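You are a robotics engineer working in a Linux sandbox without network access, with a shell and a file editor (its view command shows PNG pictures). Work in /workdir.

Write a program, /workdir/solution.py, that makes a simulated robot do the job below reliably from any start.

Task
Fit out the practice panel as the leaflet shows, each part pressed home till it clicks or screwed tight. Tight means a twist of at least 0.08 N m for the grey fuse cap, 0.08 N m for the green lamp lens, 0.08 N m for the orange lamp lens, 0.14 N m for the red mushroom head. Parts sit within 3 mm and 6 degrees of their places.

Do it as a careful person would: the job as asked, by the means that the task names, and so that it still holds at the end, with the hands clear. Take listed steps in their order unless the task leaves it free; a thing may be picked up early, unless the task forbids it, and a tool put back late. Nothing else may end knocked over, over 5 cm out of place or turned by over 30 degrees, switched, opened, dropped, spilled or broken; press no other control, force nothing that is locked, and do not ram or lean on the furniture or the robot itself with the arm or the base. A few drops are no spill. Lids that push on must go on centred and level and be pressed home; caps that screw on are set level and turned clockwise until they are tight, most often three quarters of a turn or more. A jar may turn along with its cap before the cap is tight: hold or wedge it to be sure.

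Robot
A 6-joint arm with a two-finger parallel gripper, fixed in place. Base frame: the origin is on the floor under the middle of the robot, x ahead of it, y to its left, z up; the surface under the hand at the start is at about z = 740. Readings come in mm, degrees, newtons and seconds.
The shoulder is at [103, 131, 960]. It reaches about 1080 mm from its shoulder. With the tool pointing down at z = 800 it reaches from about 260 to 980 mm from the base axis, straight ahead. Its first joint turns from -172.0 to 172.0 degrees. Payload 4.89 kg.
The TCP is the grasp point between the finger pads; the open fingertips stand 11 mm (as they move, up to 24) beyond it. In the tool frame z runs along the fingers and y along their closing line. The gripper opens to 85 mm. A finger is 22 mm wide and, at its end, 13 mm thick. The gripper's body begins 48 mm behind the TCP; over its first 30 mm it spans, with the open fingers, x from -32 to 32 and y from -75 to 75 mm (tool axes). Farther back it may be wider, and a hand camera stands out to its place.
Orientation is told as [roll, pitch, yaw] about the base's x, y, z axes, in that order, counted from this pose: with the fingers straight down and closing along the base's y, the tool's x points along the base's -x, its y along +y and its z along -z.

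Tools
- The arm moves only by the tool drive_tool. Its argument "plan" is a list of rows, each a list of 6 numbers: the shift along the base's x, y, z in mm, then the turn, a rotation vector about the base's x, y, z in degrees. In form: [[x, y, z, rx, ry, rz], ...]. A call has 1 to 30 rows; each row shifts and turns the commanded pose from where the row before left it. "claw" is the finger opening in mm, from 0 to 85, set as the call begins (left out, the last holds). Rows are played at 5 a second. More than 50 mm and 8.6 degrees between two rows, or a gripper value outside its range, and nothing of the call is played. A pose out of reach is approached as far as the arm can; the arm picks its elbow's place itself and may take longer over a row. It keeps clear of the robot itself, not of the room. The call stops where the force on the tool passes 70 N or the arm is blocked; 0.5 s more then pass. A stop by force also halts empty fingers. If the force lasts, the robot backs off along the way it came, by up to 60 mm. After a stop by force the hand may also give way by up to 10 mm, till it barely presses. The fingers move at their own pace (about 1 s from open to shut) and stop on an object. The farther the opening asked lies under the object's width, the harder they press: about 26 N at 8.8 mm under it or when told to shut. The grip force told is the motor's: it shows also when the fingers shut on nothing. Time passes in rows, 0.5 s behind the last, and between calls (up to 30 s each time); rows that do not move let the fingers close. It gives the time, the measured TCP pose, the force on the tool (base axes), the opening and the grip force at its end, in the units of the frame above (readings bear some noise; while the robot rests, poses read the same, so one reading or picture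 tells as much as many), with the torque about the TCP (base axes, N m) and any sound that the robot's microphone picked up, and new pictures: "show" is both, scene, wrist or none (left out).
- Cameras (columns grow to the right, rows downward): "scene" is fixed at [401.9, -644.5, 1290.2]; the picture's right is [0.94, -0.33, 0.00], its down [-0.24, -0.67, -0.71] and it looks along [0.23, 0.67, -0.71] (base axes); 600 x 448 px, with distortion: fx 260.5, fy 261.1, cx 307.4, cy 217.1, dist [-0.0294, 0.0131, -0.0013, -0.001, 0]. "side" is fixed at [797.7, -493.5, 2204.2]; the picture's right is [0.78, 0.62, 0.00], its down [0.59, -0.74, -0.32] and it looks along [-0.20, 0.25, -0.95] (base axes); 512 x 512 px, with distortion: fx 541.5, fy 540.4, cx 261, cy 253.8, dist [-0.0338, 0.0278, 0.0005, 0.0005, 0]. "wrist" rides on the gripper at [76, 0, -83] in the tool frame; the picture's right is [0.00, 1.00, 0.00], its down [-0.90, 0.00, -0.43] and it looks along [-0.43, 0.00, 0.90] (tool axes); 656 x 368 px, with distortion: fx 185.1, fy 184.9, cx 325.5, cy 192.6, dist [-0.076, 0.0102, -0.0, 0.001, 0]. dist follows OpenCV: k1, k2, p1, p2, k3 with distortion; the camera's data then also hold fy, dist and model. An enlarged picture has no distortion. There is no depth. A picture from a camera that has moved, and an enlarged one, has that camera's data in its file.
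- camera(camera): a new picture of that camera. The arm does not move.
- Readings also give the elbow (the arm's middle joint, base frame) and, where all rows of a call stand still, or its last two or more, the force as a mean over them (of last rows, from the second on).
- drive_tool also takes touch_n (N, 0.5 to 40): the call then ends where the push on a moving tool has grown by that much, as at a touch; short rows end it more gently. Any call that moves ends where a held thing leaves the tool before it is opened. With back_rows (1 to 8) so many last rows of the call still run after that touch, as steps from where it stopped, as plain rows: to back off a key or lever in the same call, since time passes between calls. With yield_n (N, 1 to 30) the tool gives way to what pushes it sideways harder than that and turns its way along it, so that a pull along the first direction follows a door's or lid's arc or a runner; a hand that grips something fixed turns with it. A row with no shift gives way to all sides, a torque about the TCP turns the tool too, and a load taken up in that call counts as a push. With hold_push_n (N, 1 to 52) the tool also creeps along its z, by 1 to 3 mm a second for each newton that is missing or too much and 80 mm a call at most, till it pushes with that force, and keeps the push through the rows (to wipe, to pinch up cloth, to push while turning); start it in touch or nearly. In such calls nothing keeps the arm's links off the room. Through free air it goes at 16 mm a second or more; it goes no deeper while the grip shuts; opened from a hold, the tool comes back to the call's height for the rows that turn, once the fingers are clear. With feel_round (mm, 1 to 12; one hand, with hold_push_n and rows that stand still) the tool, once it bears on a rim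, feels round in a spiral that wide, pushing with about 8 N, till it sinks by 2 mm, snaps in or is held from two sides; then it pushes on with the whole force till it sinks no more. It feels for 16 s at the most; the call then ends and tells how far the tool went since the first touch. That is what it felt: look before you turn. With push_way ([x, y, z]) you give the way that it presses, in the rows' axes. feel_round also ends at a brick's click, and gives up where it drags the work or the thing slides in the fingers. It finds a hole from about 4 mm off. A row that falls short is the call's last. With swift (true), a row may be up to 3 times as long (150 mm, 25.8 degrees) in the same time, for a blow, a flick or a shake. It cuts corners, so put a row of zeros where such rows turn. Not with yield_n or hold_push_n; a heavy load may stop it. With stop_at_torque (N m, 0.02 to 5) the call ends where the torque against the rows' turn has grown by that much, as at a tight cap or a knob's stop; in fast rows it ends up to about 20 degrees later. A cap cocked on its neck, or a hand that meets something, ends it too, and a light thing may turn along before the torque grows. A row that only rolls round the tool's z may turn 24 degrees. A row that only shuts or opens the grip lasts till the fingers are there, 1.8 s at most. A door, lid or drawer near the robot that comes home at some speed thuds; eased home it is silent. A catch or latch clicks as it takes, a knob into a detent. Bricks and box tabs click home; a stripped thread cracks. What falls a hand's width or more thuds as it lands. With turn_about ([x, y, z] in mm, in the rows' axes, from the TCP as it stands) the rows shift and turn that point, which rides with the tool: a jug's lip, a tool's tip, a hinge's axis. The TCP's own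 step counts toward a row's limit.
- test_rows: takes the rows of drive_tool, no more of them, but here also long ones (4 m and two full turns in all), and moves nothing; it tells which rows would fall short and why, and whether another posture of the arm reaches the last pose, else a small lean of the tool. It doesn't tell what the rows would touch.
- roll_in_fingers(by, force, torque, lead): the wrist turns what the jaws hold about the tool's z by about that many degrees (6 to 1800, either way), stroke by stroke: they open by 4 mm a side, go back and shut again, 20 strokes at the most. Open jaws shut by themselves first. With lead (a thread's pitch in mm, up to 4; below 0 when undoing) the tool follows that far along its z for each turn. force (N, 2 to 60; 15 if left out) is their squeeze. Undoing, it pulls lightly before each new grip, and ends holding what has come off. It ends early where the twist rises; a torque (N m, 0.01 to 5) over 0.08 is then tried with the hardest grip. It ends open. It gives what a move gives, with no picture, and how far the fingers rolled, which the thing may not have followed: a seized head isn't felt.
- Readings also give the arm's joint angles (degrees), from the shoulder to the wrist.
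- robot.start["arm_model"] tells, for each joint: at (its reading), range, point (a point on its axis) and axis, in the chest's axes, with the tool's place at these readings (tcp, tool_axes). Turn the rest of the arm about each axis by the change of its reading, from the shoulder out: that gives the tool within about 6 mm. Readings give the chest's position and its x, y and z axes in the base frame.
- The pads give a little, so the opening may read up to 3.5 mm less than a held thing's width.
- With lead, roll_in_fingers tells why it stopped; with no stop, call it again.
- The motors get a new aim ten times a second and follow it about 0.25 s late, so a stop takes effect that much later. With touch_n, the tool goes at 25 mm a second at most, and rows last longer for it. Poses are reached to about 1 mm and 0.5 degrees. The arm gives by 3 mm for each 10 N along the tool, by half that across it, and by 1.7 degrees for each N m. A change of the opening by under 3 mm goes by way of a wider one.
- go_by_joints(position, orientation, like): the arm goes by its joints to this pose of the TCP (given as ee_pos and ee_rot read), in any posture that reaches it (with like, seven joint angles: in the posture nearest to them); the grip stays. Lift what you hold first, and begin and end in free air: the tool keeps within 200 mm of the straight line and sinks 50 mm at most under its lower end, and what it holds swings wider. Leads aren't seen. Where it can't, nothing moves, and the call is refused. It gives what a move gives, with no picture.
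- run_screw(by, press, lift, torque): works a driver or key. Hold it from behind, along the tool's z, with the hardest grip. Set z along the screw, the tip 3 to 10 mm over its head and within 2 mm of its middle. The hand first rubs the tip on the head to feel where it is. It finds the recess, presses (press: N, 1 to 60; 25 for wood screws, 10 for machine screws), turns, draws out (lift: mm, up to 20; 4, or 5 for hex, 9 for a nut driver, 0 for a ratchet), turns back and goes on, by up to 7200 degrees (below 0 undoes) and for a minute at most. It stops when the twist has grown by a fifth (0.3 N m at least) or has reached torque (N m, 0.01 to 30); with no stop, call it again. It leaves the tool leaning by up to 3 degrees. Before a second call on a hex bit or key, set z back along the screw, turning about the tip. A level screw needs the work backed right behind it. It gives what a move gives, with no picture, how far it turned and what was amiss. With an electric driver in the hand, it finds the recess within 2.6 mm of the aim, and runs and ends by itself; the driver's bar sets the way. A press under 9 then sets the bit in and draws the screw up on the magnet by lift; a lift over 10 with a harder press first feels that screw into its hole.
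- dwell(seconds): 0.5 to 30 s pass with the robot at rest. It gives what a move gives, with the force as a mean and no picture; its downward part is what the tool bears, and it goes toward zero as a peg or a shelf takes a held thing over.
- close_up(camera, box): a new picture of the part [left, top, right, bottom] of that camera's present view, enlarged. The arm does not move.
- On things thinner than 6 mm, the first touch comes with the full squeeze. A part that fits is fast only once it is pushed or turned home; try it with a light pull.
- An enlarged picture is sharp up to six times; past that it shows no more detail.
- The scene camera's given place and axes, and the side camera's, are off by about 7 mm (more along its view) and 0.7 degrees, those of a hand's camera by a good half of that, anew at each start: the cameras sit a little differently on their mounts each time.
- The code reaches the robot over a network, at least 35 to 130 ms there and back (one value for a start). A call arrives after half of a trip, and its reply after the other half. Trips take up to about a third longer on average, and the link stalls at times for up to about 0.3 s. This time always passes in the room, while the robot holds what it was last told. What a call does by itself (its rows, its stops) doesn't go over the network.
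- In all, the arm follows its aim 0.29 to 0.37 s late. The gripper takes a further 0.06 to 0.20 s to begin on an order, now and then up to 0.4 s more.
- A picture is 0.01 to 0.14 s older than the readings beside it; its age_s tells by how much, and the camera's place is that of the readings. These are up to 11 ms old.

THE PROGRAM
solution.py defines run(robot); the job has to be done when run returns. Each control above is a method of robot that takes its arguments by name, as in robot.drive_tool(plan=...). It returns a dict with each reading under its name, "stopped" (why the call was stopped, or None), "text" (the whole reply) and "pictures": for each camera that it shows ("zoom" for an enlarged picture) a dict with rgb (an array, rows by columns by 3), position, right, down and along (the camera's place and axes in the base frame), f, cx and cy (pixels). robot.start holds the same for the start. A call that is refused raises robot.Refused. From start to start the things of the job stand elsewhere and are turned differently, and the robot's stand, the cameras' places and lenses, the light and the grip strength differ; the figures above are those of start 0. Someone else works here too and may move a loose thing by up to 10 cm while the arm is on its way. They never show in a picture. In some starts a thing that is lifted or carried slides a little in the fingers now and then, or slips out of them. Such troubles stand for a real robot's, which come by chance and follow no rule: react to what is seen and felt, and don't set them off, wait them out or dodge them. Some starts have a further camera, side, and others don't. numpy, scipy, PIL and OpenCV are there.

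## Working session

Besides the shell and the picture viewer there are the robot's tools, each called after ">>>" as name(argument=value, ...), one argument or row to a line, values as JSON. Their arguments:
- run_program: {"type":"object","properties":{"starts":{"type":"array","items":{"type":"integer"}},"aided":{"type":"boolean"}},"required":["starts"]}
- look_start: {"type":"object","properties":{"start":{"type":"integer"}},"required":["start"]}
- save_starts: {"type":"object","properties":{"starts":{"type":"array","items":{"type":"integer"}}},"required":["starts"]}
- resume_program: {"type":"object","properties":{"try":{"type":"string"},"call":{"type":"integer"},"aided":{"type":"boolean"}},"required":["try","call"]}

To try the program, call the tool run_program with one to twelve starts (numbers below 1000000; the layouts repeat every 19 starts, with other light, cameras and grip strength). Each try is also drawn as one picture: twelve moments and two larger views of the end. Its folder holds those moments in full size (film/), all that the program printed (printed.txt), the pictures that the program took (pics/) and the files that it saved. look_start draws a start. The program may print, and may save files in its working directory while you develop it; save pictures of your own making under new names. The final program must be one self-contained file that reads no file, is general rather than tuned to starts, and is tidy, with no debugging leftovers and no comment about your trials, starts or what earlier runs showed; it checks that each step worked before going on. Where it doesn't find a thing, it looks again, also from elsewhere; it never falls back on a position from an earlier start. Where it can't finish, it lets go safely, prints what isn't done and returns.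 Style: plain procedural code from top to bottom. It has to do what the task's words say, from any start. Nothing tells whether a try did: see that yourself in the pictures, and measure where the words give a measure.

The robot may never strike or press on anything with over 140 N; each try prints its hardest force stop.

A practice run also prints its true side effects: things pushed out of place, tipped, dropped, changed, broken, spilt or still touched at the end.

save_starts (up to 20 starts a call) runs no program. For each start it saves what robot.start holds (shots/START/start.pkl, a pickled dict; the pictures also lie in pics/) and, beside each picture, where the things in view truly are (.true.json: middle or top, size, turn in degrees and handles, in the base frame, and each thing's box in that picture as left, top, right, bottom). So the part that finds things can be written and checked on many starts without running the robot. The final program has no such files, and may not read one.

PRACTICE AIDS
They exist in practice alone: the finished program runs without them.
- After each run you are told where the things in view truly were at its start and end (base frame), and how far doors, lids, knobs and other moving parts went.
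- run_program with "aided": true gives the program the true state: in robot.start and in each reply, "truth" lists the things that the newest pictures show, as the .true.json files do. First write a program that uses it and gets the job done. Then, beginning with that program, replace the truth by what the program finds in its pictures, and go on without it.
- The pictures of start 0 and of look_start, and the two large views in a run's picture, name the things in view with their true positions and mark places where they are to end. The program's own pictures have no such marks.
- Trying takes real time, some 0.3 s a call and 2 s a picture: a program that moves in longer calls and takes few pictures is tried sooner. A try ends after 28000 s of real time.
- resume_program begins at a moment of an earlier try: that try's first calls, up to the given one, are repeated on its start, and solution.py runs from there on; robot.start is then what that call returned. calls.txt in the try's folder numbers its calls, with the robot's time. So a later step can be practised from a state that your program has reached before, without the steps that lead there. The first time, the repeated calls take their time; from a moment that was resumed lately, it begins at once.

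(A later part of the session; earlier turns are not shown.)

```bash
cd /workdir; ls; wc -l src/*.py; ls runs | tail -30; cat dev/mk.sh
```

```text
dev
pics
runs
shots
solution.py
src
src_v19
start0
   85 src/1_geometry.py
  231 src/2_models.py
  250 src/3_vision.py
  247 src/4_arm.py
  143 src/5_looking.py
  220 src/6_finding.py
  255 src/7_gripping.py
  122 src/8_fitting.py
  124 src/9_run.py
 1677 total
016_start6
016_start7
017_start6
018_start6
019_start10
019_start14
019_start15
019_start16
019_start17
019_start18
020_start14
020_start15
020_start17
020_start18
021_start19
021_start20
021_start21
021_start22
021_start23
021_start24
022_start25
022_start27
022_start28
022_start30
022_start31
022_start43
023_start0
023_start14
023_start17
023_start6
cd /workdir; cat src/[0-9]*.py > solution.py; [ "$1" = final ] || cat dev/wrap.py >> solution.py; python3 -m pyflakes solution.py 2>/dev/null | head; wc -l solution.py
```

```bash
cd /workdir; cat src/1_*.py src/2_*.py src/3_*.py
```

```text
"""Fits out the practice panel as its leaflet shows.

The wrist camera finds the panel, is calibrated on it, and surveys the bench by matching solid
models of the parts to its pictures. Each part is then measured from close by, picked up, checked
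in the hand, and pressed or screwed home. A part that lies on its side or out of reach is first
stood on a free spot. Lengths are in mm, angles in degrees, forces in N; poses are 4 x 4 matrices.
"""
import itertools
import math
import re

import cv2
import numpy as np
from scipy.optimize import least_squares
from scipy.spatial import ConvexHull
from scipy.spatial.transform import Rotation


# ---------------------------------------------------------------- poses

UP = np.array([0.0, 0.0, 1.0])
STILL = [0.0] * 6


def shift(x=0.0, y=0.0, z=0.0):
    pose = np.eye(4)
    pose[:3, 3] = x, y, z
    return pose


def turn(axis, degrees):
    i, j = {"x": (1, 2), "y": (2, 0), "z": (0, 1)}[axis]
    c, s = math.cos(math.radians(degrees)), math.sin(math.radians(degrees))
    pose = np.eye(4)
    pose[[i, i, j, j], [i, j, i, j]] = c, -s, s, c
    return pose


def frame(position, x_axis, z_axis):
    """The pose with this z axis whose x axis is as near as can be to the given one."""
    z = unit(z_axis)
    x = unit(x_axis - z * (z @ x_axis))
    pose = shift(*position)
    pose[:3, :3] = np.c_[x, np.cross(z, x), z]
    return pose


def nudge(change):
    pose = shift(*change[:3])
    pose[:3, :3] = Rotation.from_rotvec(change[3:6], degrees=True).as_matrix()
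    return pose


def moved(pose, change):
    """The pose shifted along, and turned in place about, the axes that it is given in."""
    result = nudge(np.r_[0, 0, 0, change[3:6]]) @ pose
    result[:3, 3] = pose[:3, 3] + change[:3]
    return result


def difference(start, end):
    rotation = Rotation.from_matrix(end[:3, :3] @ start[:3, :3].T)
    return np.r_[end[:3, 3] - start[:3, 3], rotation.as_rotvec(degrees=True)]


def inverse(pose):
    return np.linalg.inv(pose)


def apply(pose, points):
    return np.asarray(points, float) @ pose[:3, :3].T + pose[:3, 3]


def length(vector):
    return float(np.linalg.norm(vector))


def unit(vectors):
    return vectors / np.linalg.norm(vectors, axis=-1, keepdims=True)


def angle_between(a, b):
    return math.degrees(math.acos(np.clip(unit(a) @ unit(b), -1, 1)))


# ---------------------------------------------------------------- what the things look like
# A shape is a list of convex bodies, each a colour and its corners. A part's shape stands on
# z = 0, turned as it sits in the panel. The panel's x runs to its back and its y to its left.

def block(colour, x, y, size_x, size_y, bottom, top, bevel=0.0):
    insets = bevel * (1 - np.eye(3)) if bevel else np.zeros((1, 3))
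    half = np.array([size_x, size_y, top - bottom]) / 2
    signs = np.array(list(itertools.product((-1, 1), repeat=3)))
    return [(colour, np.vstack([(x, y, (bottom + top) / 2) + signs * (half - inset) for inset in insets]))]


def walls(colour, x, y, size_x, size_y, bottom, top, wall):
    bodies = []
    for side in (-1, 1):
        bodies += block(colour, x, y + side * (size_y - wall) / 2, size_x, wall, bottom, top)
        bodies += block(colour, x + side * (size_x - wall) / 2, y, wall, size_y - 2 * wall, bottom, top)
    return bodies


def lathe(colour, x, y, *profile):
    """A round body from (radius, height) pairs."""
    sides = 32 if profile[0][0] > 4 else 20
    angles = np.arange(sides) * 2 * np.pi / sides
    ring = np.c_[np.cos(angles), np.sin(angles), np.zeros(sides)] * 2 / (1 + np.cos(np.pi / sides))
    return [(colour, np.vstack([ring * radius + (x, y, z) for radius, z in profile]))]


def module_shape(colour, top):
    return block(colour, 0, 0, 56, 30, 5, 56, 1.5) + block(colour, 0, 0, 56, 30, 0, 7) + top


def terminal_shape(colour, size, screws):
    bodies = block(colour, 0, 0, size, 17, 8.2, 24.3, 1) + block(colour, 0, 0, size - 1.8, 11.3, 0, 9.2)
    for i in range(screws):
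        bodies += lathe("steel", (i - (screws - 1) / 2) * 5.2, 0, (1.8, 24.3), (1.8, 24.6))
    return bodies


def relay_shape():
    bodies = block("veiled black", 0, 0, 28, 21, 7, 9.8) + lathe("copper", 0, 0, (5.9, 13), (5.9, 31.2))
    bodies += block("veiled steel", 0, 0, 20.6, 12.8, 31.2, 32.7)
    for side in (-1, 1):
        bodies += block("veiled steel", 9.55 * side, 0, 1.5, 12.8, 10, 31.2)
    return bodies + block("unseen", 0, 0, 28, 21, 9.8, 41) + block("unseen", 0, 0, 20, 12, 0, 7)


def fuse_shape():
    return (lathe("steel", 0, 0, (4.9, 0), (4.9, 9)) + lathe("white", 0, 0, (4.7, 9), (4.7, 29))
            + lathe("steel", 0, 0, (4.9, 29), (4.9, 37.3), (4.2, 38)))


def cap_shape(colour, bore, *profile):
    return lathe(colour, 0, 0, *profile) + lathe(colour, 0, 0, (bore, -0.05), (bore, 0.05))


def lens_shape(colour):
    return cap_shape(colour, 11.5, (14.8, 0), (15, 14), (13.55, 19.5), (8, 23))


def mushroom_shape():
    head = lathe("red", 0, 0, (19.9, 13.8), (19.9, 21.8), (15.8, 25.9), (6, 28))
    return cap_shape("red", 6.5, (12, 0), (12, 13.8)) + head


def panel_shape():
    bodies = block("white", -3, 0, 210, 410, -3, 30, 3)
    for i, colour in enumerate(("black", "white", "blue", "red")):
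        bodies += walls(colour, 15, 165 - 50 * i, 64, 38, 30, 43.85, 3.5)
        bodies += block("yellow", 18.65 + 5 * i, 165 - 50 * i, 5.8, 22.5, 30, 35.7)
    for y in (-50, -100, -150):
        bodies += block("black", 20, y, 65.9, 30, 28, 43.7, 1.95) + block("black", 20, y, 31.2, 26.4, 41.7, 51.7)
        for dx, dy in itertools.product((-26, 26), (-9, 0, 9)):
            bodies += lathe("steel", 20 + dx, y + dy, (2.75, 44.4), (2.75, 44.65))
    for y in (160, 95):
        bodies += lathe("black", -65, y, (12, 30), (12, 34.3), (11.5, 34.8))
        bodies += lathe("black", -65, y, (9, 34.8), (9, 51.65))
        bodies += lathe("black", -65, y, (5.5, 51.6), (5.5, 51.7))
    for y, colour in ((15, "green"), (-55, "orange")):
        bodies += lathe(colour, -65, y, (16.9, 30), (16.9, 36.9), (16.1, 37.7))
        bodies += lathe("white", -65, y, (10.9, 37.7), (10.9, 44.75), (10.3, 45.35))
        bodies += lathe("unseen", -65, y, (5, 45), (5, 54))
    bodies += lathe("yellow", -65, -145, (30, 29.9), (30, 30.05))
    bodies += lathe("black", -65, -145, (13.9, 30), (13.9, 48.8), (13.3, 49.4))
    bodies += lathe("steel", -65, -145, (6, 49.4), (6, 59.7), (5.2, 60.5))
    for side in (-1, 1):
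        bodies += block("dark", 83, -85 + 103.05 * side, 31.8, 4, 28, 58.7, 0.8)
        bodies += block("dark", 83 + 11.75 * side, -85, 1.5, 202, 30, 55.5)
        bodies += block("unseen", -3, 212 * side, 122, 20, 0, 6)
    return bodies


def tray_shape():
    bodies = block("dark", 0, 0, 133.4, 158.3, -2, 6, 1.5)
    for y in (-50, 0, 50):
        bodies += walls("dark", 40.7, y, 38, 31, 6, 15.7, 3)
    bodies += walls("dark", -34.2, 59, 38, 21, 6, 12, 3) + walls("dark", -34.2, 20, 28, 21, 6, 12, 3)
    return bodies + lathe("dark", -34.2, -21.4, (10, 6), (10, 19.6)) + lathe("dark", -34.2, -61.3, (10, 6), (10, 19.6))


def leaflet_shape():
    return [("paper", np.array([(x, y, z) for y in (-207, 207) for x, z in ((0, 0), (150, 263), (192, 0))], float))]


SHAPES = {
    "panel": panel_shape(),
    "tray": tray_shape(),
    "leaflet": leaflet_shape(),
    "power module": module_shape("black", block("yellow", -10, 0, 26, 20, 55, 57.3, 0.3)),
    "processor module": module_shape("white", block("dark", -10, 0, 26, 20, 55, 57.3, 0.3)),
    "input module": module_shape("blue", walls("green", -8, 0, 34, 18, 56, 64, 2.5)),
    "output module": module_shape("red", walls("orange", -8, 0, 23.6, 18, 56, 64, 2.5)),
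    "green terminal block": terminal_shape("green", 30, 5),
    "orange terminal block": terminal_shape("orange", 19.6, 3),
    "relay": relay_shape(),
    "duct cover": block("grey", 0, 0, 31, 200, 0, 9.5, 0.6),
    "fuse": fuse_shape(),
    "fuse cap": cap_shape("dark", 9.5, (12.8, 0), (12.9, 26), (10.8, 28)),
    "mushroom head": mushroom_shape(),
    "orange lens": lens_shape("orange"),
    "green lens": lens_shape("green"),
}


def sample_edges(corners, hull, spacing):
    """Rows of point, direction, both faces' normals and weight along a body's edges."""
    rows, normals = [], hull.equations[:, :3]
    for face, neighbours in enumerate(hull.neighbors):
        for k, other in enumerate(neighbours):
            if other > face and normals[face] @ normals[other] < 0.9999:
                a, b = corners[np.delete(hull.simplices[face], k)]
                span = length(b - a)
                count = max(1, round(span / spacing))
                rest = np.r_[(b - a) / span, normals[face], normals[other], span / count / spacing]
                rows += [np.r_[a + (b - a) * (i + 0.5) / count, rest] for i in range(count)]
    return np.array(rows)


def sample_faces(corners, hull, spacing):
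    """Rows of point and normal, spread evenly over a body's faces."""
    triangles = corners[hull.simplices]
    sides = triangles[:, 1:] - triangles[:, :1]
    areas = np.cumsum(np.linalg.norm(np.cross(sides[:, 0], sides[:, 1]), axis=1) / 2)
    index = np.arange(max(1, round(areas[-1] / spacing ** 2))) + 0.5
    face = np.searchsorted(areas, index / len(index) * areas[-1])
    shares = index[:, None] * (0.75488, 0.56984) % 1
    shares = np.where(shares.sum(1, keepdims=True) > 1, 1 - shares, shares)
    return np.c_[triangles[face, 0] + (shares[:, :, None] * sides[face]).sum(1), hull.equations[face, :3]]


def build_model(shape):
    """What is needed to find a thing in pictures and to keep clear of it."""
    corners = np.vstack([points for _, points in shape])
    low, high = corners.min(0), corners.max(0)
    spacing = math.sqrt(length(high - low)) / 5
    edges, faces, colours, planes, spheres, skin = [], [], [], [], [], []
    for colour, points in shape:
        hull, middle = ConvexHull(points), points.mean(0)
        skin += [sample_edges(points, hull, 6)[:, :3], sample_faces(points, hull, 12)[:, :3]]
        planes.append(np.unique(hull.equations.round(5), axis=0))
        spheres.append(np.r_[middle, np.linalg.norm(points - middle, axis=1).max()])
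        if colour != "unseen":
            edges.append(sample_edges(points, hull, spacing))
            faces.append(sample_faces(points, hull, 2 * spacing))
            colours += [colour] * len(faces[-1])
    skin = np.vstack(skin)
    return {"edges": np.vstack(edges), "faces": np.vstack(faces), "colours": np.array(colours), "planes": planes,
            "spheres": np.array(spheres), "opaque": np.array([colour != "unseen" for colour, _ in shape]),
            "skin": skin[np.unique((skin / 2.5).round(), axis=0, return_index=True)[1]],
            "corners": corners[ConvexHull(corners).vertices], "middle": (low + high) / 2, "size": high - low,
            "aspects": {}}


DOWN, ON_END, ON_SIDE, UPSIDE_DOWN = (0, 0, -1), (1, 0, 0), (0, 1, 0), (0, 0, 1)

# colour, patch: a part shows as a patch of this colour, at least this wide.
# turns: how often it looks the same in a full turn (0: it is round). rests: the sides that it can lie on.
# widths: what the fingers close on, by the grip's turn about the part's axis, the best first.
# tips: the fingertips' heights on the standing part, the best first. waist: the height of a slanted grip.
# along: the places along a long part at which it can be lifted or pressed.
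# depth: how far over its seat it starts to go in. push: the force that puts it there.
# slack: how far over its seat it may seem to be once it is in, if that is more than 2.
# lead, torque, travel: its thread's pitch, the twist to tighten it with, and how far down the thread takes it.
MODULE = dict(patch=18, turns=1, rests=(DOWN, ON_END, ON_SIDE, (-1, 0, 0), (0, -1, 0), UPSIDE_DOWN),
              widths={90: 56, 0: 30}, tips=(30, 38), waist=32, depth=14, push=25)
BOX = dict(patch=7, turns=2, rests=(DOWN, ON_END, ON_SIDE, UPSIDE_DOWN))
TERMINAL = dict(BOX, tips=(11, 13), waist=16, depth=8, push=14)
ROUND = dict(patch=11, turns=0, rests=(DOWN, ON_END, UPSIDE_DOWN), push=5)
LENS = dict(ROUND, widths={0: 30}, tips=(5,), waist=9, depth=16, lead=1.5, torque=0.12, travel=2.9)
PARTS = {
    "tray": dict(colour="dark", patch=70, turns=1, rests=(DOWN,)),
    "input module": dict(MODULE, colour="blue"),
    "output module": dict(MODULE, colour="red"),
    "power module": dict(MODULE, colour="black"),
    "processor module": dict(MODULE, colour="white"),
    "duct cover": dict(BOX, colour="grey", patch=35, rests=(DOWN,), widths={90: 31}, tips=(1.5, 3), waist=5,
                       along=(0, 75, -75), depth=9, push=10, slack=4.5),
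    "mushroom head": dict(ROUND, colour="red", rests=(DOWN, ON_END, (0.868, 0, -0.497), UPSIDE_DOWN), widths={0: 39.8},
                          tips=(7, 11), waist=18, depth=11, lead=1.5, torque=0.2, travel=4.5),
    "orange lens": dict(LENS, colour="orange"),
    "green lens": dict(LENS, colour="green"),
    "green terminal block": dict(TERMINAL, colour="green", widths={90: 30, 0: 17}),
    "orange terminal block": dict(TERMINAL, colour="orange", widths={90: 19.6, 0: 17}),
    "fuse cap": dict(ROUND, colour="dark", widths={0: 25.8}, tips=(11, 15), waist=15, depth=23,
                     lead=2, torque=0.12, travel=3.8),
    "relay": dict(BOX, colour="veiled steel", widths={90: 28, 0: 21}, tips=(17, 24), waist=25, depth=7, push=25),
    "fuse": dict(ROUND, colour="white", patch=5, rests=(DOWN, ON_END), widths={0: 9.8}, tips=(25,), waist=22, depth=22),
}

# The leaflet's steps in order: the part, its seat on the panel, and the step that it builds on.
STEPS = [
    ("power module", (15, 165, 30), None),
    ("processor module", (15, 115, 30), None),
    ("input module", (15, 65, 30), None),
    ("output module", (15, 15, 30), None),
    ("green terminal block", (7, 65, 86), 2),
    ("orange terminal block", (7, 15, 86), 3),
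    ("relay", (20, -50, 45), None),
    ("relay", (20, -100, 45), None),
    ("relay", (20, -150, 45), None),
    ("duct cover", (83, -85, 51), None),
    ("fuse", (-65, 160, 30), None),
    ("fuse", (-65, 95, 30), None),
    ("fuse cap", (-65, 160, 45), 10),
    ("fuse cap", (-65, 95, 45), 11),
    ("mushroom head", (-65, -145, 50), None),
    ("orange lens", (-65, -55, 38.5), None),
    ("green lens", (-65, 15, 38.5), None),
]
MODELS = {kind: build_model(shape) for kind, shape in SHAPES.items()}


# ---------------------------------------------------------------- matching models to pictures

# Each colour beside the bench top's: log of red / green, of blue / green and of brightness,
# then how far its hue and its brightness may stray.
COLOURS = {
    "bench": (0.00, 0.00, -0.10, 0.018, 0.30),
    "red": (0.88, 0.20, -0.60, 0.15, 0.40),
    "orange": (0.42, -0.70, -0.30, 0.17, 0.40),
    "yellow": (0.02, -1.10, 0.00, 0.18, 0.30),
    "green": (-0.80, -0.33, -0.55, 0.18, 0.40),
    "blue": (-0.37, 0.68, -0.65, 0.12, 0.40),
    "black": (-0.09, 0.17, -1.10, 0.04, 0.28),
    "dark": (-0.11, 0.19, -0.70, 0.04, 0.25),
    "grey": (-0.12, 0.20, -0.15, 0.04, 0.25),
    "steel": (-0.08, 0.14, -0.05, 0.04, 0.35),
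    "white": (-0.09, 0.16, 0.15, 0.04, 0.25),
    "paper": (-0.09, 0.16, 0.10, 0.04, 0.35),
    "veiled black": (-0.05, 0.08, -0.70, 0.03, 0.30),
    "veiled steel": (-0.06, 0.07, -0.05, 0.03, 0.30),
    "copper": (0.08, 0.05, -0.55, 0.04, 0.25),
}
BENCH_HUE = np.array([0.087, -0.235])
DIRECTIONS = 8


def pixel(view, points):
    seen = (points - view["pose"][:3, 3]) @ view["pose"][:3, :3]
    return view["f"] * seen[..., :2] / np.maximum(seen[..., 2:], 1) + view["centre"]


def in_picture(view, pixels, margin=4):
    height, width = view["rgb"].shape[:2]
    return ((pixels > margin) & (pixels < (width - 1 - margin, height - 1 - margin))).all(-1)


def point_at(view, pixels, z):
    """Where the line of sight through the pixels comes down to this height."""
    flat = (np.asarray(pixels, float) - view["centre"]) / view["f"]
    rays = np.concatenate([flat, np.ones_like(flat[..., :1])], -1) @ view["pose"][:3, :3].T
    return view["pose"][:3, 3] + rays * (z - view["pose"][2, 3]) / np.minimum(rays[..., 2:], -0.05)


def tones(rgb):
    return cv2.GaussianBlur(16 * np.sqrt(rgb.astype(np.float32) + 4), (0, 0), 0.8)


def hues(rgb):
    """Log of red / green, of blue / green and of brightness, less the bench top's."""
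    red, green, blue = cv2.split(np.log(cv2.GaussianBlur(rgb.astype(np.float32), (0, 0), 0.6) + 12))
    values = np.dstack([red - green, blue - green, (red + green + blue) / 3])
    sample = values[::3, ::3].reshape(-1, 3)
    bench = np.r_[BENCH_HUE, np.median(sample[:, 2])]
    for reach in (0.08, 0.05, 0.03):
        alike = np.linalg.norm(sample[:, :2] - bench[:2], axis=1) < reach
        if alike.mean() > 0.03:
            bench = np.median(sample[alike], axis=0)
    return values - bench.astype(np.float32)


def feature_maps(rgb):
    """How strong an edge each pixel has in each direction, then how likely it is of each colour, from 0 to 255."""
    channels, maps = cv2.split(tones(rgb)), []
    slopes = [(cv2.Sobel(channel, -1, 1, 0) / 8, cv2.Sobel(channel, -1, 0, 1) / 8) for channel in channels]
    across = [np.sqrt(sum((du * math.sin(angle) - dv * math.cos(angle)) ** 2 for du, dv in slopes))
              for angle in np.arange(DIRECTIONS) * math.pi / DIRECTIONS]
    for i in range(DIRECTIONS):
        edge = np.maximum(across[i] - across[i - DIRECTIONS // 2], 0)
        maps.append(cv2.GaussianBlur(edge / (edge + 5), (0, 0), 0.7))
    red, blue, light = cv2.split(hues(rgb))
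    likeness = [np.exp(-(((red - r) ** 2 + (blue - b) ** 2) / hue ** 2 + ((light - lit) / shade) ** 2).clip(0, 80) / 4)
                for r, b, lit, hue, shade in COLOURS.values()]
    maps += [like / (like + likeness[0] + 0.1) for like in likeness]
    return np.uint8(255 * np.array(maps))


def coarse(view, grain):
    """The view with pixels about this many mm wide, and with its feature maps."""
    scale = view["grain"] / grain if view["grain"] < 0.8 * grain else 1.0
    if scale not in view["coarse"]:
        rgb = cv2.resize(view["rgb"], None, fx=scale, fy=scale, interpolation=cv2.INTER_AREA)
        view["coarse"][scale] = dict(view, rgb=rgb, f=view["f"] * scale, centre=(view["centre"] + 0.5) * scale - 0.5,
                                     grain=view["grain"] / scale, tones=tones(rgb), maps=feature_maps(rgb), coarse={})
    return view["coarse"][scale]


def hidden(model, points, eye):
    """Which points the model's bodies hide from the eye, all in the model's axes."""
    result, rays = np.zeros(len(points), bool), unit(eye - points)
    middles, radii = model["spheres"][:, :3], model["spheres"][:, 3:]
    squares = (middles ** 2).sum(1, keepdims=True) - 2 * middles @ points.T + (points ** 2).sum(1)
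    close = squares - (middles @ rays.T - (points * rays).sum(1)).clip(0) ** 2 < radii ** 2
    for i in np.flatnonzero(close.any(1) & model["opaque"]):
        planes, near = model["planes"][i], close[i] & ~result
        depth = points[near] @ planes[:, :3].T + planes[:, 3] + 0.03
        rate = rays[near] @ planes[:, :3].T
        crossing = -depth / np.where(abs(rate) < 1e-9, 1e-9, rate)
        inward = rate <= -1e-9
        result[near] = np.where(inward, crossing, 0).max(1).clip(0) < np.where(inward, 1e9, crossing).min(1)
    return result


def hidden_by(things, points, view):
    """Which points the things hide from the view."""
    result = np.zeros(len(points), bool)
    for thing in things:
        back = inverse(thing["pose"])
        result |= hidden(MODELS[thing["kind"]], apply(back, points), apply(back, view["pose"][:3, 3]))
    return result


def visible_edges(model, eye):
    """The outlines and sharp creases that show from the eye."""
    edges = model["edges"]
    rays = eye - edges[:, :3]
    first, second = (rays * edges[:, 6:9]).sum(1) > 0, (rays * edges[:, 9:12]).sum(1) > 0
    sharp = (edges[:, 6:9] * edges[:, 9:12]).sum(1) < 0.8
    edges = edges[(first != second) | (first & sharp)]
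    return edges[~hidden(model, edges[:, :3], eye)]


def aspect(model, eye):
    """A thinned set of the edges, and of the coloured points, that show from about this side."""
    side = tuple((5 * unit(eye - model["middle"])).round())
    if side not in model["aspects"]:
        eye = model["middle"] + 400 * unit(np.array(side))
        count = int(60 + length(model["size"]))
        edges, faces = visible_edges(model, eye), model["faces"]
        shares = np.cumsum(edges[:, 12].clip(0, 1))
        edges = edges[np.searchsorted(shares, (np.arange(count) + 0.5) / count * shares[-1])]
        facing = (unit(eye - faces[:, :3]) * faces[:, 3:]).sum(1).clip(0)
        shares = np.cumsum(facing * ~hidden(model, faces[:, :3], eye))
        chosen = np.searchsorted(shares, (np.arange(count) + 0.5) / count * shares[-1])
        layers = [DIRECTIONS + list(COLOURS).index(name) for name in model["colours"][chosen]]
        model["aspects"][side] = edges, faces[chosen, :3], np.array(layers)
    return model["aspects"][side]


def agreement(kind, pose, view, offsets):
    """How well the edges and the colours of a coarse view agree with the pose under each level shift."""
    model = MODELS[kind]
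    edges, faces, layers = aspect(model, apply(inverse(pose), view["pose"][:3, 3]))
    pixels = pixel(view, apply(pose, np.vstack([edges[:, :3], faces])))
    along = pixel(view, apply(pose, edges[:, :3] + edges[:, 3:6])) - pixels[:len(edges)]
    directions = (np.arctan2(along[:, 1], along[:, 0]) / np.pi * DIRECTIONS).round().astype(int) % DIRECTIONS
    middle = pixel(view, apply(pose, model["middle"]) + np.eye(3) * (1, 1, 0))
    steps = (offsets @ (middle[:2] - middle[2])).round().astype(int)
    _, height, width = view["maps"].shape
    u, v = pixels.round().astype(int).T
    index = (np.r_[directions, layers] * height + v) * width + u + (steps[:, 1] * width + steps[:, 0])[:, None]
    inside = in_picture(view, pixels).reshape(2, -1)
    values = view["maps"].take(index, mode="clip").reshape(len(offsets), 2, -1)
    return np.einsum("ijk,jk->ij", values, np.float32(inside / 255)) / np.maximum(inside.sum(1), 0.6 * len(edges))


def search(kind, poses, views, span, step):
    """Each pose shifted to where it agrees best with the coarse views, as (score, pose), best first."""
    line = np.arange(-span, span + 0.01, step)
    offsets = np.array(list(itertools.product(line, line)))
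    found = []
    for pose in poses:
        scores = np.mean([agreement(kind, pose, view, offsets).prod(1) for view in views], axis=0)
        found.append((math.sqrt(scores.max()), shift(*offsets[scores.argmax()]) @ pose))
    return sorted(found, key=lambda entry: -entry[0])


def trace(kind, pose, view, reach, screens=()):
    """Looks across each visible edge for the picture's own edge, up to reach pixels to either side."""
    edges = visible_edges(MODELS[kind], apply(inverse(pose), view["pose"][:3, 3]))
    points = apply(pose, edges[:, :3])
    edges = edges[in_picture(view, pixel(view, points)) & ~hidden_by(screens, points, view)]
    if len(edges) < 10:
        return None
    pixels = pixel(view, apply(pose, edges[:, :3]))
    along = unit(pixel(view, apply(pose, edges[:, :3] + edges[:, 3:6])) - pixels)
    across = along[:, ::-1] * (1, -1)
    steps = np.arange(-reach - 1, reach + 1.25, 0.5)
    places = pixels[:, None] + steps[:, None] * across[:, None]
    profile = sum(cv2.remap(view["tones"], np.float32(places + side * along[:, None]), None, cv2.INTER_LINEAR,
                            borderMode=cv2.BORDER_REPLICATE) for side in (-1.5, 0, 1.5)) / 3
    slope = np.linalg.norm(profile[:, 2:] - profile[:, :-2], axis=2)
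    before, middle, after, steps = slope[:, :-2], slope[:, 1:-1], slope[:, 2:], steps[2:-2]
    peaks = (middle >= before) & (middle > after)
    merit = peaks * middle / (middle + 8) * np.exp(-0.5 * (steps / (0.6 * reach)) ** 2)
    best = np.arange(len(edges)), merit.argmax(1)
    a, b, c = before[best], middle[best], after[best]
    seen = (merit[best] > 0) & (b > 2.5)
    miss = np.where(seen, steps[best[1]] + 0.25 * (a - c) / np.minimum(a - 2 * b + c, -1e-6), 0)
    return {"view": view, "points": edges[:, :3], "pixels": pixels + across * miss[:, None], "across": across,
            "miss": miss, "share": edges[:, 12].clip(0, 1), "strength": seen * b / (b + 10)}


def misses(traced, pose, camera):
    """The weighted distances in pixels between the model's edges and the traced ones."""
    pixels = pixel(dict(traced["view"], pose=camera), apply(pose, traced["points"]))
    return ((pixels - traced["pixels"]) * traced["across"]).sum(1) * np.sqrt(traced["strength"] * traced["share"])


def refine(kind, pose, views, freedom, reaches, screens=()):
    """Fits the pose to the views' edges; freedom's rows are the shifts and turns that it may make."""
    for reach in reaches:
        traces = [traced for traced in (trace(kind, pose, view, reach, screens) for view in views) if traced]

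        def errors(amounts):
            trial = moved(pose, amounts @ freedom)
            return np.concatenate([misses(t, trial, t["view"]["pose"]) for t in traces] + [0.1 * amounts])

        amounts = least_squares(errors, np.zeros(len(freedom)), loss="cauchy", f_scale=reach / 5, max_nfev=8).x
        pose = moved(pose, amounts @ freedom)
    return pose


def fit_quality(kind, pose, views, screens=()):
    """For each view, the share of the model's visible edges that lie on an edge of the picture."""
    shares = []
    for view in views:
        traced = trace(kind, pose, view, 3, screens)
        hit = np.minimum(traced["strength"] * 2.5, 1) * np.exp(-0.5 * traced["miss"] ** 2) if traced else None
        shares.append(float(np.average(hit, weights=traced["share"])) if traced else 0.0)
    return shares


def looks_alike(first, second):
    a, b = np.array(COLOURS.get(first, COLOURS["steel"])), np.array(COLOURS[second])
    return first == "paper" or length(a[:2] - b[:2]) < 2 * (a[3] + b[3]) and abs(a[2] - b[2]) < 0.62


def covered(view, things, colour=None, rim=0.0):
    """The pixels on the things, or up to rim mm from them; with a colour, only on their bodies that look like it."""
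    mask = np.zeros(view["rgb"].shape[:2], np.uint8)
    for thing in things:
        for name, corners in SHAPES[thing["kind"]]:
            if colour is None or looks_alike(name, colour):
                pixels = pixel(view, apply(thing["pose"], corners))
                if abs(pixels).max() < 1e4:
                    cv2.fillConvexPoly(mask, cv2.convexHull(pixels.round().astype(np.int32)), 1)
    return cv2.dilate(mask, np.ones((2 * round(rim / view["grain"]) + 1,) * 2, np.uint8)) > 0


def colour_map(view, colour):
    return view["maps"][DIRECTIONS + list(COLOURS).index(colour)] / np.float32(255)


def patches(view, colour, least, explained=False):
    """The middles of a coarse view's unexplained patches of this colour that are at least so many mm wide."""
    mask = np.uint8((colour_map(view, colour) > 0.55) & np.logical_not(explained))
    mask = cv2.morphologyEx(mask, cv2.MORPH_OPEN, np.ones((3, 3), np.uint8))
    _, _, stats, middles = cv2.connectedComponentsWithStats(mask)
    return middles[1:][stats[1:, cv2.CC_STAT_AREA] * view["grain"] ** 2 > least ** 2]
```

```bash
cd /workdir; cat src/4_*.py src/5_*.py
```

```text
# ---------------------------------------------------------------- the arm and the room round it

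UPPER_ARM, FOREARM, SIDESTEP, WRIST, HAND = 425.0, 392.0, 134.0, 100.0, 242.0
ROLL_LIMIT = 168.0
STEP_BACK = 45


def wrist_axes(world, position, pointing):
    """The wrist's centre, the arm plane's outward and sideways axes, and the fifth joint's axis."""
    centre = position - HAND * pointing
    x, y, _ = centre - world["shoulder"]
    waist = math.atan2(y, x) - math.asin(SIDESTEP / max(math.hypot(x, y), SIDESTEP))
    outward, sideways = turn("z", math.degrees(waist))[:3, :2].T
    return centre, outward, sideways, unit(np.cross(pointing, sideways) + 1e-9)


def roll_of(world, pose):
    """The last joint's angle at this pose of the tool."""
    axis = wrist_axes(world, pose[:3, 3], pose[:3, 2])[3]
    return math.degrees(math.atan2(-pose[:3, 0] @ np.cross(pose[:3, 2], axis), -pose[:3, 0] @ axis))


def rolled_pose(world, position, pointing, roll):
    return frame(position, -wrist_axes(world, position, pointing)[3], pointing) @ turn("z", roll)


def links(world, pose):
    """Whether the arm can take this pose of the tool, and points along its wrist and forearm there."""
    centre, outward, sideways, axis = wrist_axes(world, pose[:3, 3], pose[:3, 2])
    joint = centre - WRIST * axis - SIDESTEP * sideways
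    out, up = (joint - world["shoulder"]) @ outward, joint[2] - world["shoulder"][2]
    span = math.hypot(out, up)
    in_reach = 230 < span < UPPER_ARM + FOREARM - 5 and out > 110 and abs(pose[:3, 2] @ sideways) < 0.93
    cosine = (span ** 2 + UPPER_ARM ** 2 - FOREARM ** 2) / (2 * span * UPPER_ARM)
    rise = math.atan2(up, out) + math.acos(min(cosine, 1))
    elbow = world["shoulder"] + UPPER_ARM * (math.cos(rise) * outward + math.sin(rise) * UP)
    points = [centre, centre + 60 * pose[:3, 2], centre - WRIST * axis, joint, (3 * joint + elbow) / 4]
    return in_reach, np.array(points)


def reachable(world, pose):
    return links(world, pose)[0] and abs(roll_of(world, pose)) < ROLL_LIMIT


def approachable(world, pose, ways):
    """Whether the arm reaches the pose, and can also draw back from it in each of these ways."""
    return reachable(world, pose) and all(reachable(world, shift(*way * STEP_BACK) @ pose) for way in ways)


def fingertip(width):
    """How far the fingertips stand beyond the TCP at this opening."""
    return 11 + (math.sqrt(57.15 ** 2 - (width / 2 - 5) ** 2) - 43.1) * 13 / 14


def hand_boxes(opening, gap=0.0):
    """Boxes (lowest x, y, z, highest x, y, z) round one half of the hand, its fingers anywhere from gap to opening."""
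    tip = fingertip(max(gap, 10.0))
    return np.array([(-11, gap / 2, -40, 11, opening / 2 + 15, tip),
                     (-15, gap / 2, -50, 15, opening / 2 + 33, tip - 35),
                     (-20, gap / 2, -50, 20, opening / 2 + 15, tip - 38),
                     (-20, 0, -90, 20, 75, tip - 58),
                     (-40, 0, -190, 40, 45, -48),
                     (38, 0, -110, 100, 26, -60)], float)


def placed_things(world, without=None):
    return [thing for thing in world["things"] if thing is not without and thing["pose"] is not None]


def obstacles(world, without=None):
    """Points all over everything that stands on the bench."""
    things = placed_things(world, without)
    return np.vstack([np.zeros((1, 3))] + [apply(thing["pose"], MODELS[thing["kind"]]["skin"]) for thing in things])


def height_over_bench(world, pose, boxes):
    """How high each of the hand's boxes is above the bench."""
    middles, halves = (boxes[:, :3] + boxes[:, 3:]) / 2, (boxes[:, 3:] - boxes[:, :3]) / 2
    slope = np.array([pose[2, 0], -abs(pose[2, 1]), pose[2, 2]])
    return pose[2, 3] + middles @ slope - halves @ abs(slope) - world["bench"]


def clearance(world, pose, boxes, points):
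    """The least distance, up to 30 mm, from the hand and arm to the points."""
    arm = links(world, pose)[1]
    tall = points[points[:, 2] > arm[:, 2].min() - 90]
    room = min(np.linalg.norm(tall[:, None] - arm, axis=2).min(initial=90), arm[:, 2].min() - world["bench"]) - 60
    local = (points[((points - pose[:3, 3]) ** 2).sum(1) < 230 ** 2] - pose[:3, 3]) @ pose[:3, :3]
    local[:, 1] = abs(local[:, 1])
    local = local[((local > boxes[:, :3].min(0) - 30) & (local < boxes[:, 3:].max(0) + 30)).all(1)][:, None]
    outside = np.maximum(boxes[:, :3] - local, local - boxes[:, 3:])
    distances = np.linalg.norm(outside.clip(0), axis=2) + np.minimum(outside.max(2), 0)
    return min(room, distances.min(initial=30))


def free_air(world, pose, boxes, points):
    """The room from the hand to the known things, and to a part that might stand anywhere on the bench."""
    return np.array([clearance(world, pose, boxes, points), height_over_bench(world, pose, boxes).min() - 48])


def call(world, control, **arguments):
    """Calls one of the robot's controls, and notes whether the last sound was a catch taking or letting go."""
    try:
        reply = getattr(world["robot"], control)(**arguments)
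    except world["robot"].Refused as refusal:
        raise RuntimeError(f"{control} was refused: {refusal}") from refusal
    for sound in re.findall("snap|click|pop", str(reply.get("heard"))):
        world["latched"] = sound != "pop"
    return reply


def hand_pose(world):
    reading = world["reading"]
    pose = shift(*reading["ee_pos"])
    pose[:3, :3] = Rotation.from_euler("xyz", reading["ee_rot"], degrees=True).as_matrix()
    return pose @ turn("y", 180)


def drive(world, rows, **options):
    """Plays the rows and keeps the reading; notices if the held part is gone."""
    before, held = hand_pose(world)[:3, 3], world["held"]
    world["opening"] = options.get("claw", world["opening"])
    world["reading"] = call(world, "drive_tool", plan=np.asarray(rows, float).tolist(), **options)
    if held and world["reading"]["gripper_width"] < held["width"] - 6:
        here = hand_pose(world)[:3, 3]
        held["thing"].update(pose=None, last_seen=here + (before - here) * 60 / max(length(before - here), 120))
        world["held"] = None
        raise RuntimeError("it slipped out of the fingers")
    return world["reading"]


def follow(world, poses, **options):
    """Drives through the poses and comes to rest; tells why it stopped short, if it did."""
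    rows = [difference(a, b) for a, b in zip([hand_pose(world)] + poses, poses)] + [STILL] * 2
    for part in np.array_split(np.array(rows), math.ceil(len(rows) / 30)):
        if drive(world, part, **options)["stopped"]:
            break
    return world["reading"]["stopped"]


def glide(world, goal, step=40.0, **options):
    """Moves straight to a pose nearby."""
    start = hand_pose(world)
    change = difference(start, goal)
    count = max(1, math.ceil(length(change[:3]) / step), math.ceil(length(change[3:]) / 8))
    return follow(world, [moved(start, change * (i + 1) / count) for i in range(count)], **options)


def settle(world, goal):
    """Works off what the arm's friction has left of the way to the pose."""
    for _ in range(3):
        change = difference(hand_pose(world), goal)
        if length(change[:3]) > 0.3 or length(change[3:]) > 0.3:
            glide(world, goal)


def stretch(world, start, end):
    """Poses a row apart on the straight way between two, turning so that the last joint stays in its range."""
    rolls = roll_of(world, start), roll_of(world, end)
    change = difference(start, end)
    count = max(1, math.ceil(length(change[:3]) / 45), math.ceil(length(change[3:]) / 8))
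    while True:
        poses = []
        for share in (np.arange(count) + 1) / count:
            mixed = start + share * (end - start)
            poses.append(rolled_pose(world, mixed[:3, 3], unit(mixed[:3, 2]), np.interp(share, (0, 1), rolls)))
        worst = max(length(difference(a, b)[3:]) for a, b in zip([start] + poses, poses))
        if worst < 8.3 or count > 150:
            return poses
        count = math.ceil(count * worst / 8)


def raised(world, pose, z, inward):
    """The pose at another height, drawn toward the robot by at least so much, and as far as its reach needs."""
    toward = unit((world["shoulder"] - pose[:3, 3]) * (1, 1, 0))
    for amount in range(inward, inward + 300, 20):
        result = rolled_pose(world, np.r_[pose[:2, 3], z] + amount * toward, pose[:3, 2], roll_of(world, pose))
        if links(world, result)[0]:
            return result
    return shift(z=z - pose[2, 3]) @ pose


def laden_boxes(kind, grip, width):
    """The hand's boxes with one more round the part that it holds."""
    corners = apply(grip, MODELS[kind]["corners"])
    corners[:, 1] = abs(corners[:, 1])
    return np.vstack([hand_boxes(width), np.r_[corners.min(0) * (1, 0, 1), corners.max(0)]])


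def moving_boxes(world):
    held = world["held"]
    return laden_boxes(held["thing"]["kind"], held["grip"], held["width"]) if held else hand_boxes(world["opening"])


def stand_off(world, pose, way, boxes, points):
    """The pose drawn back this way till the hand is in free air, as far as the arm reaches."""
    result = shift(*way * STEP_BACK) @ pose
    for distance in range(STEP_BACK, 160, 15):
        drawn = shift(*way * distance) @ pose
        if not reachable(world, drawn):
            break
        result = drawn
        if free_air(world, drawn, boxes, points).min() >= 22:
            break
    return result


def plan_route(world, goal):
    """Poses that lead to the goal clear of everything, going no higher than is needed; None if there are none."""
    start, boxes, points = hand_pose(world), moving_boxes(world), obstacles(world)
    ends = start, goal
    rooms = np.array([free_air(world, end, boxes, points) for end in ends])
    leeway = np.array([0 if links(world, end)[0] else 100 for end in ends])

    def passable(pose, wanted):
        gaps = np.array([length((pose - end)[:3, 3]) for end in ends])
        needed = np.minimum((rooms - 1 + gaps[:, None] / 8).min(0), wanted)
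        in_reach = links(world, pose)[0] or (gaps < leeway).any()
        return in_reach and (free_air(world, pose, boxes, points) >= needed).all()

    level = max(start[2, 3], goal[2, 3])
    detours = [[]] + [[raised(world, end, level + lift, inward) for end in ends]
                      for inward in (0, 80, 200) for lift in (0, 30, 60, 100, 160, 240)]
    for wanted, detour in itertools.product((22.0, 10.0, 3.0), detours):
        legs = [(a, b) for a, b in zip([start] + detour, detour + [goal]) if length(difference(a, b)) > 0.01]
        poses = [pose for a, b in legs for pose in stretch(world, a, b)]
        if all(passable(moved(a, difference(a, b) * share), wanted)
               for a, b in zip([start] + poses, poses) for share in (0.5, 1)):
            return poses
    return None


def travel(world, goal, **options):
    """Goes to the pose through free air."""
    world["opening"] = max(world["opening"], options.get("claw", 0))
    route = plan_route(world, goal)
    if route is None:
        raise RuntimeError("no clear way for the hand")
    stopped = follow(world, route, **options)
    if not stopped and 8 < length(difference(hand_pose(world), goal)) < 30:
        stopped = glide(world, goal)
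    if stopped:
        raise RuntimeError(f"the hand was stopped on its way: {stopped}")
    if length(difference(hand_pose(world), goal)) > 8:
        raise RuntimeError("the hand fell short of its goal")


# ---------------------------------------------------------------- looking

LEVEL = np.eye(6)[[0, 1, 5]]
UPRIGHT = np.eye(6)[[0, 1, 2, 5]]
ANY_WAY = np.eye(6)


def photograph(world, points, width):
    """An enlarged wrist picture that takes in the points and is at least this wide at their distance."""
    lens, hand = world["lens"], hand_pose(world)
    seen = apply(inverse(hand @ world["mount"]), np.atleast_2d(points))
    flat, distance = seen[:, :2] / np.maximum(seen[:, 2:], 20), seen[:, 2].mean()
    shape = np.array([1, 0.56])
    half = shape * max(width / 2.2 / distance, *(0.6 * np.ptp(flat, axis=0) / shape))
    corners = (flat.min(0) + flat.max(0)) / 2 + np.array([-half, half])
    radii = np.minimum((corners ** 2).sum(1, keepdims=True), 3)
    corners *= 1 + lens["dist"][0] * radii + lens["dist"][1] * radii ** 2
    box = (corners * lens["f"] + (lens["cx"], lens["cy"])).clip(0, lens["rgb"].shape[1::-1]).ravel()
    picture = call(world, "close_up", camera="wrist", box=box.round(1).tolist())["pictures"]["zoom"]
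    return {"rgb": picture["rgb"], "hand": hand, "pose": hand @ world["mount"], "f": picture["f"],
            "centre": np.array([picture["cx"], picture["cy"]]), "grain": distance / picture["f"], "coarse": {}}


def close_look(world, kind, pose):
    return photograph(world, apply(pose, MODELS[kind]["corners"]), 120)


def side_of(heading, slant):
    """The unit vector that leans from straight up toward this heading."""
    return (turn("z", heading) @ turn("y", slant))[:3, 2]


def heading_of(vector):
    return math.degrees(math.atan2(vector[1], vector[0]))


def viewpoint(world, point, side, distance, facing=None):
    """A pose of the hand that shows the point from about this side, the picture's width across the facing if it can."""
    boxes, points = moving_boxes(world), obstacles(world)
    inward = side_of(heading_of(world["shoulder"] - point), 50)
    wanted = hand_pose(world)[:3, 0] if facing is None else facing
    for blend, farther, spin in itertools.product((0, 0.25, 0.5, 0.75, 1), (0, 50, 120), (0, 180, 45, -45, 90, -90)):
        way = unit(side + blend * (inward - side))
        eye = frame(point + way * (distance + farther), wanted, -way) @ turn("z", spin)
        pose = eye @ shift(*-world["mount"][:3, 3])
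        if reachable(world, pose) and free_air(world, pose, boxes, points).min() > 25:
            return pose
    return None


def look(world, point, side, distance, width, facing=None):
    """A list with a picture of the point from about this side; it is empty if no such view can be had."""
    pose = viewpoint(world, point, side, distance, facing)
    if pose is None:
        return []
    try:
        travel(world, pose)
    except RuntimeError as trouble:
        print(f"A view is left out: {trouble}")
        return []
    return [photograph(world, point, width)]


def add_thing(world, kind, pose):
    world["things"].append({"kind": kind, "pose": pose, "last_seen": None, "searches": 2, "fitted": False})
    return world["things"][-1]


def find_panel(world, height):
    """Looks down from this height, swinging round till the panel shows by its yellow disc; None if it doesn't."""
    first = heading_of(hand_pose(world)[:3, 3] - world["shoulder"])
    for swing in (0, 35, -35, 70, -70):
        heading = turn("z", np.clip(first + swing, -100, 100))
        pose = shift(*world["shoulder"][:2], world["bench"] + height) @ heading @ shift(x=480) @ turn("y", 172)
        travel(world, pose, claw=85)
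        view = coarse(photograph(world, apply(pose, (55, 0, height)), 1300), 2)
        found = [(0, None)]
        for middle in patches(view, "yellow", 25):
            disc = shift(*point_at(view, middle, world["bench"] + 30))
            poses = [disc @ turn("z", yaw) @ shift(65, 145, -30) for yaw in range(0, 360, 3)]
            found += search("panel", poses, [view], 16, 4)
        score, panel = max(found, key=lambda entry: entry[0])
        if score > 0.5:
            return refine("panel", panel, [view], UPRIGHT, (3, 2))
    return None


def panel_in_view(panel, view):
    """Where the panel seems to be in this one view."""
    rough = coarse(view, 1.6)
    levels = [shift(z=z) @ panel for z in range(-16, 17, 8)]
    guesses = [panel] + [pose for _, pose in search("panel", levels, [rough], 18, 2)]
    pose = max((refine("panel", guess, [rough], ANY_WAY, (4, 2)) for guess in guesses),
               key=lambda guess: fit_quality("panel", guess, [rough]))
    pose = refine("panel", pose, [coarse(view, 0.8)], ANY_WAY, (3, 2))
    return refine("panel", pose, [coarse(view, 0.1)], ANY_WAY, (3,))


def calibration_views(world):
    """Pictures of the panel from many sides, with the hand turned in many ways."""
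    panel = world["panel"]["pose"]
    yaw, views = heading_of(panel[:3, 0]), []
    for y, heading, slant, facing, distance in (
            (-90, 0, 0, 180, 260), (-90, -90, 32, 90, 210), (-70, 180, 35, 180, 210), (70, 0, 20, 180, 210),
            (90, 180, 25, 270, 170), (90, 90, 32, 320, 210), (-60, 130, 10, 270, 170)):
        views += look(world, apply(panel, (-15, y, 40)), side_of(yaw + heading, slant), distance, 1.25 * distance,
                      side_of(yaw + facing, 90))
    return views


def calibrate(world, views):
    """Fits the panel's pose and the camera's place on the hand to the views; gives how well each then agrees."""
    panel = world["panel"]
    panel["pose"] = frame(panel["pose"][:3, 3], panel["pose"][:3, 0], UP)
    seeming = [panel_in_view(panel["pose"], view) for view in views]
    sharp = [coarse(view, 0.1) for view in views]
    traces = [trace("panel", pose, view, 2) for pose, view in zip(seeming, sharp)
              if fit_quality("panel", pose, [view])[0] > 0.5]
    for tolerance in (10, 1, 0.4):
        def errors(change):
            pose, mount = moved(panel["pose"], change[:4] @ UPRIGHT), world["mount"] @ nudge(change[4:])
            return np.concatenate([misses(t, pose, t["view"]["hand"] @ mount) for t in traces] + [0.1 * change])

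        change = least_squares(errors, np.zeros(10), loss="cauchy", f_scale=tolerance).x
        panel["pose"], world["mount"] = moved(panel["pose"], change[:4] @ UPRIGHT), world["mount"] @ nudge(change[4:])
    world["bench"] = panel["pose"][2, 3]
    for view in views:
        view.update(pose=view["hand"] @ world["mount"], coarse={})
    return fit_quality("panel", panel["pose"], [coarse(view, 0.1) for view in views])


def survey_views(world, slant):
    """Pictures of the whole bench, each stretch of it from the left and from the right."""
    panel = world["panel"]["pose"]
    yaw, views = heading_of(panel[:3, 0]), []
    for row, x in enumerate((-100, 115, 330)):
        stops = [(y, side) for y in (-430, -10, 410) for side in (-1, 1)]
        for y, side in stops[::-1] if row % 2 else stops:
            heading = yaw + side * (105 + 12 * row)
            views += look(world, apply(panel, (x, y, 10)), side_of(heading, slant), 430, 560, -panel[:3, 0])
    return views
```

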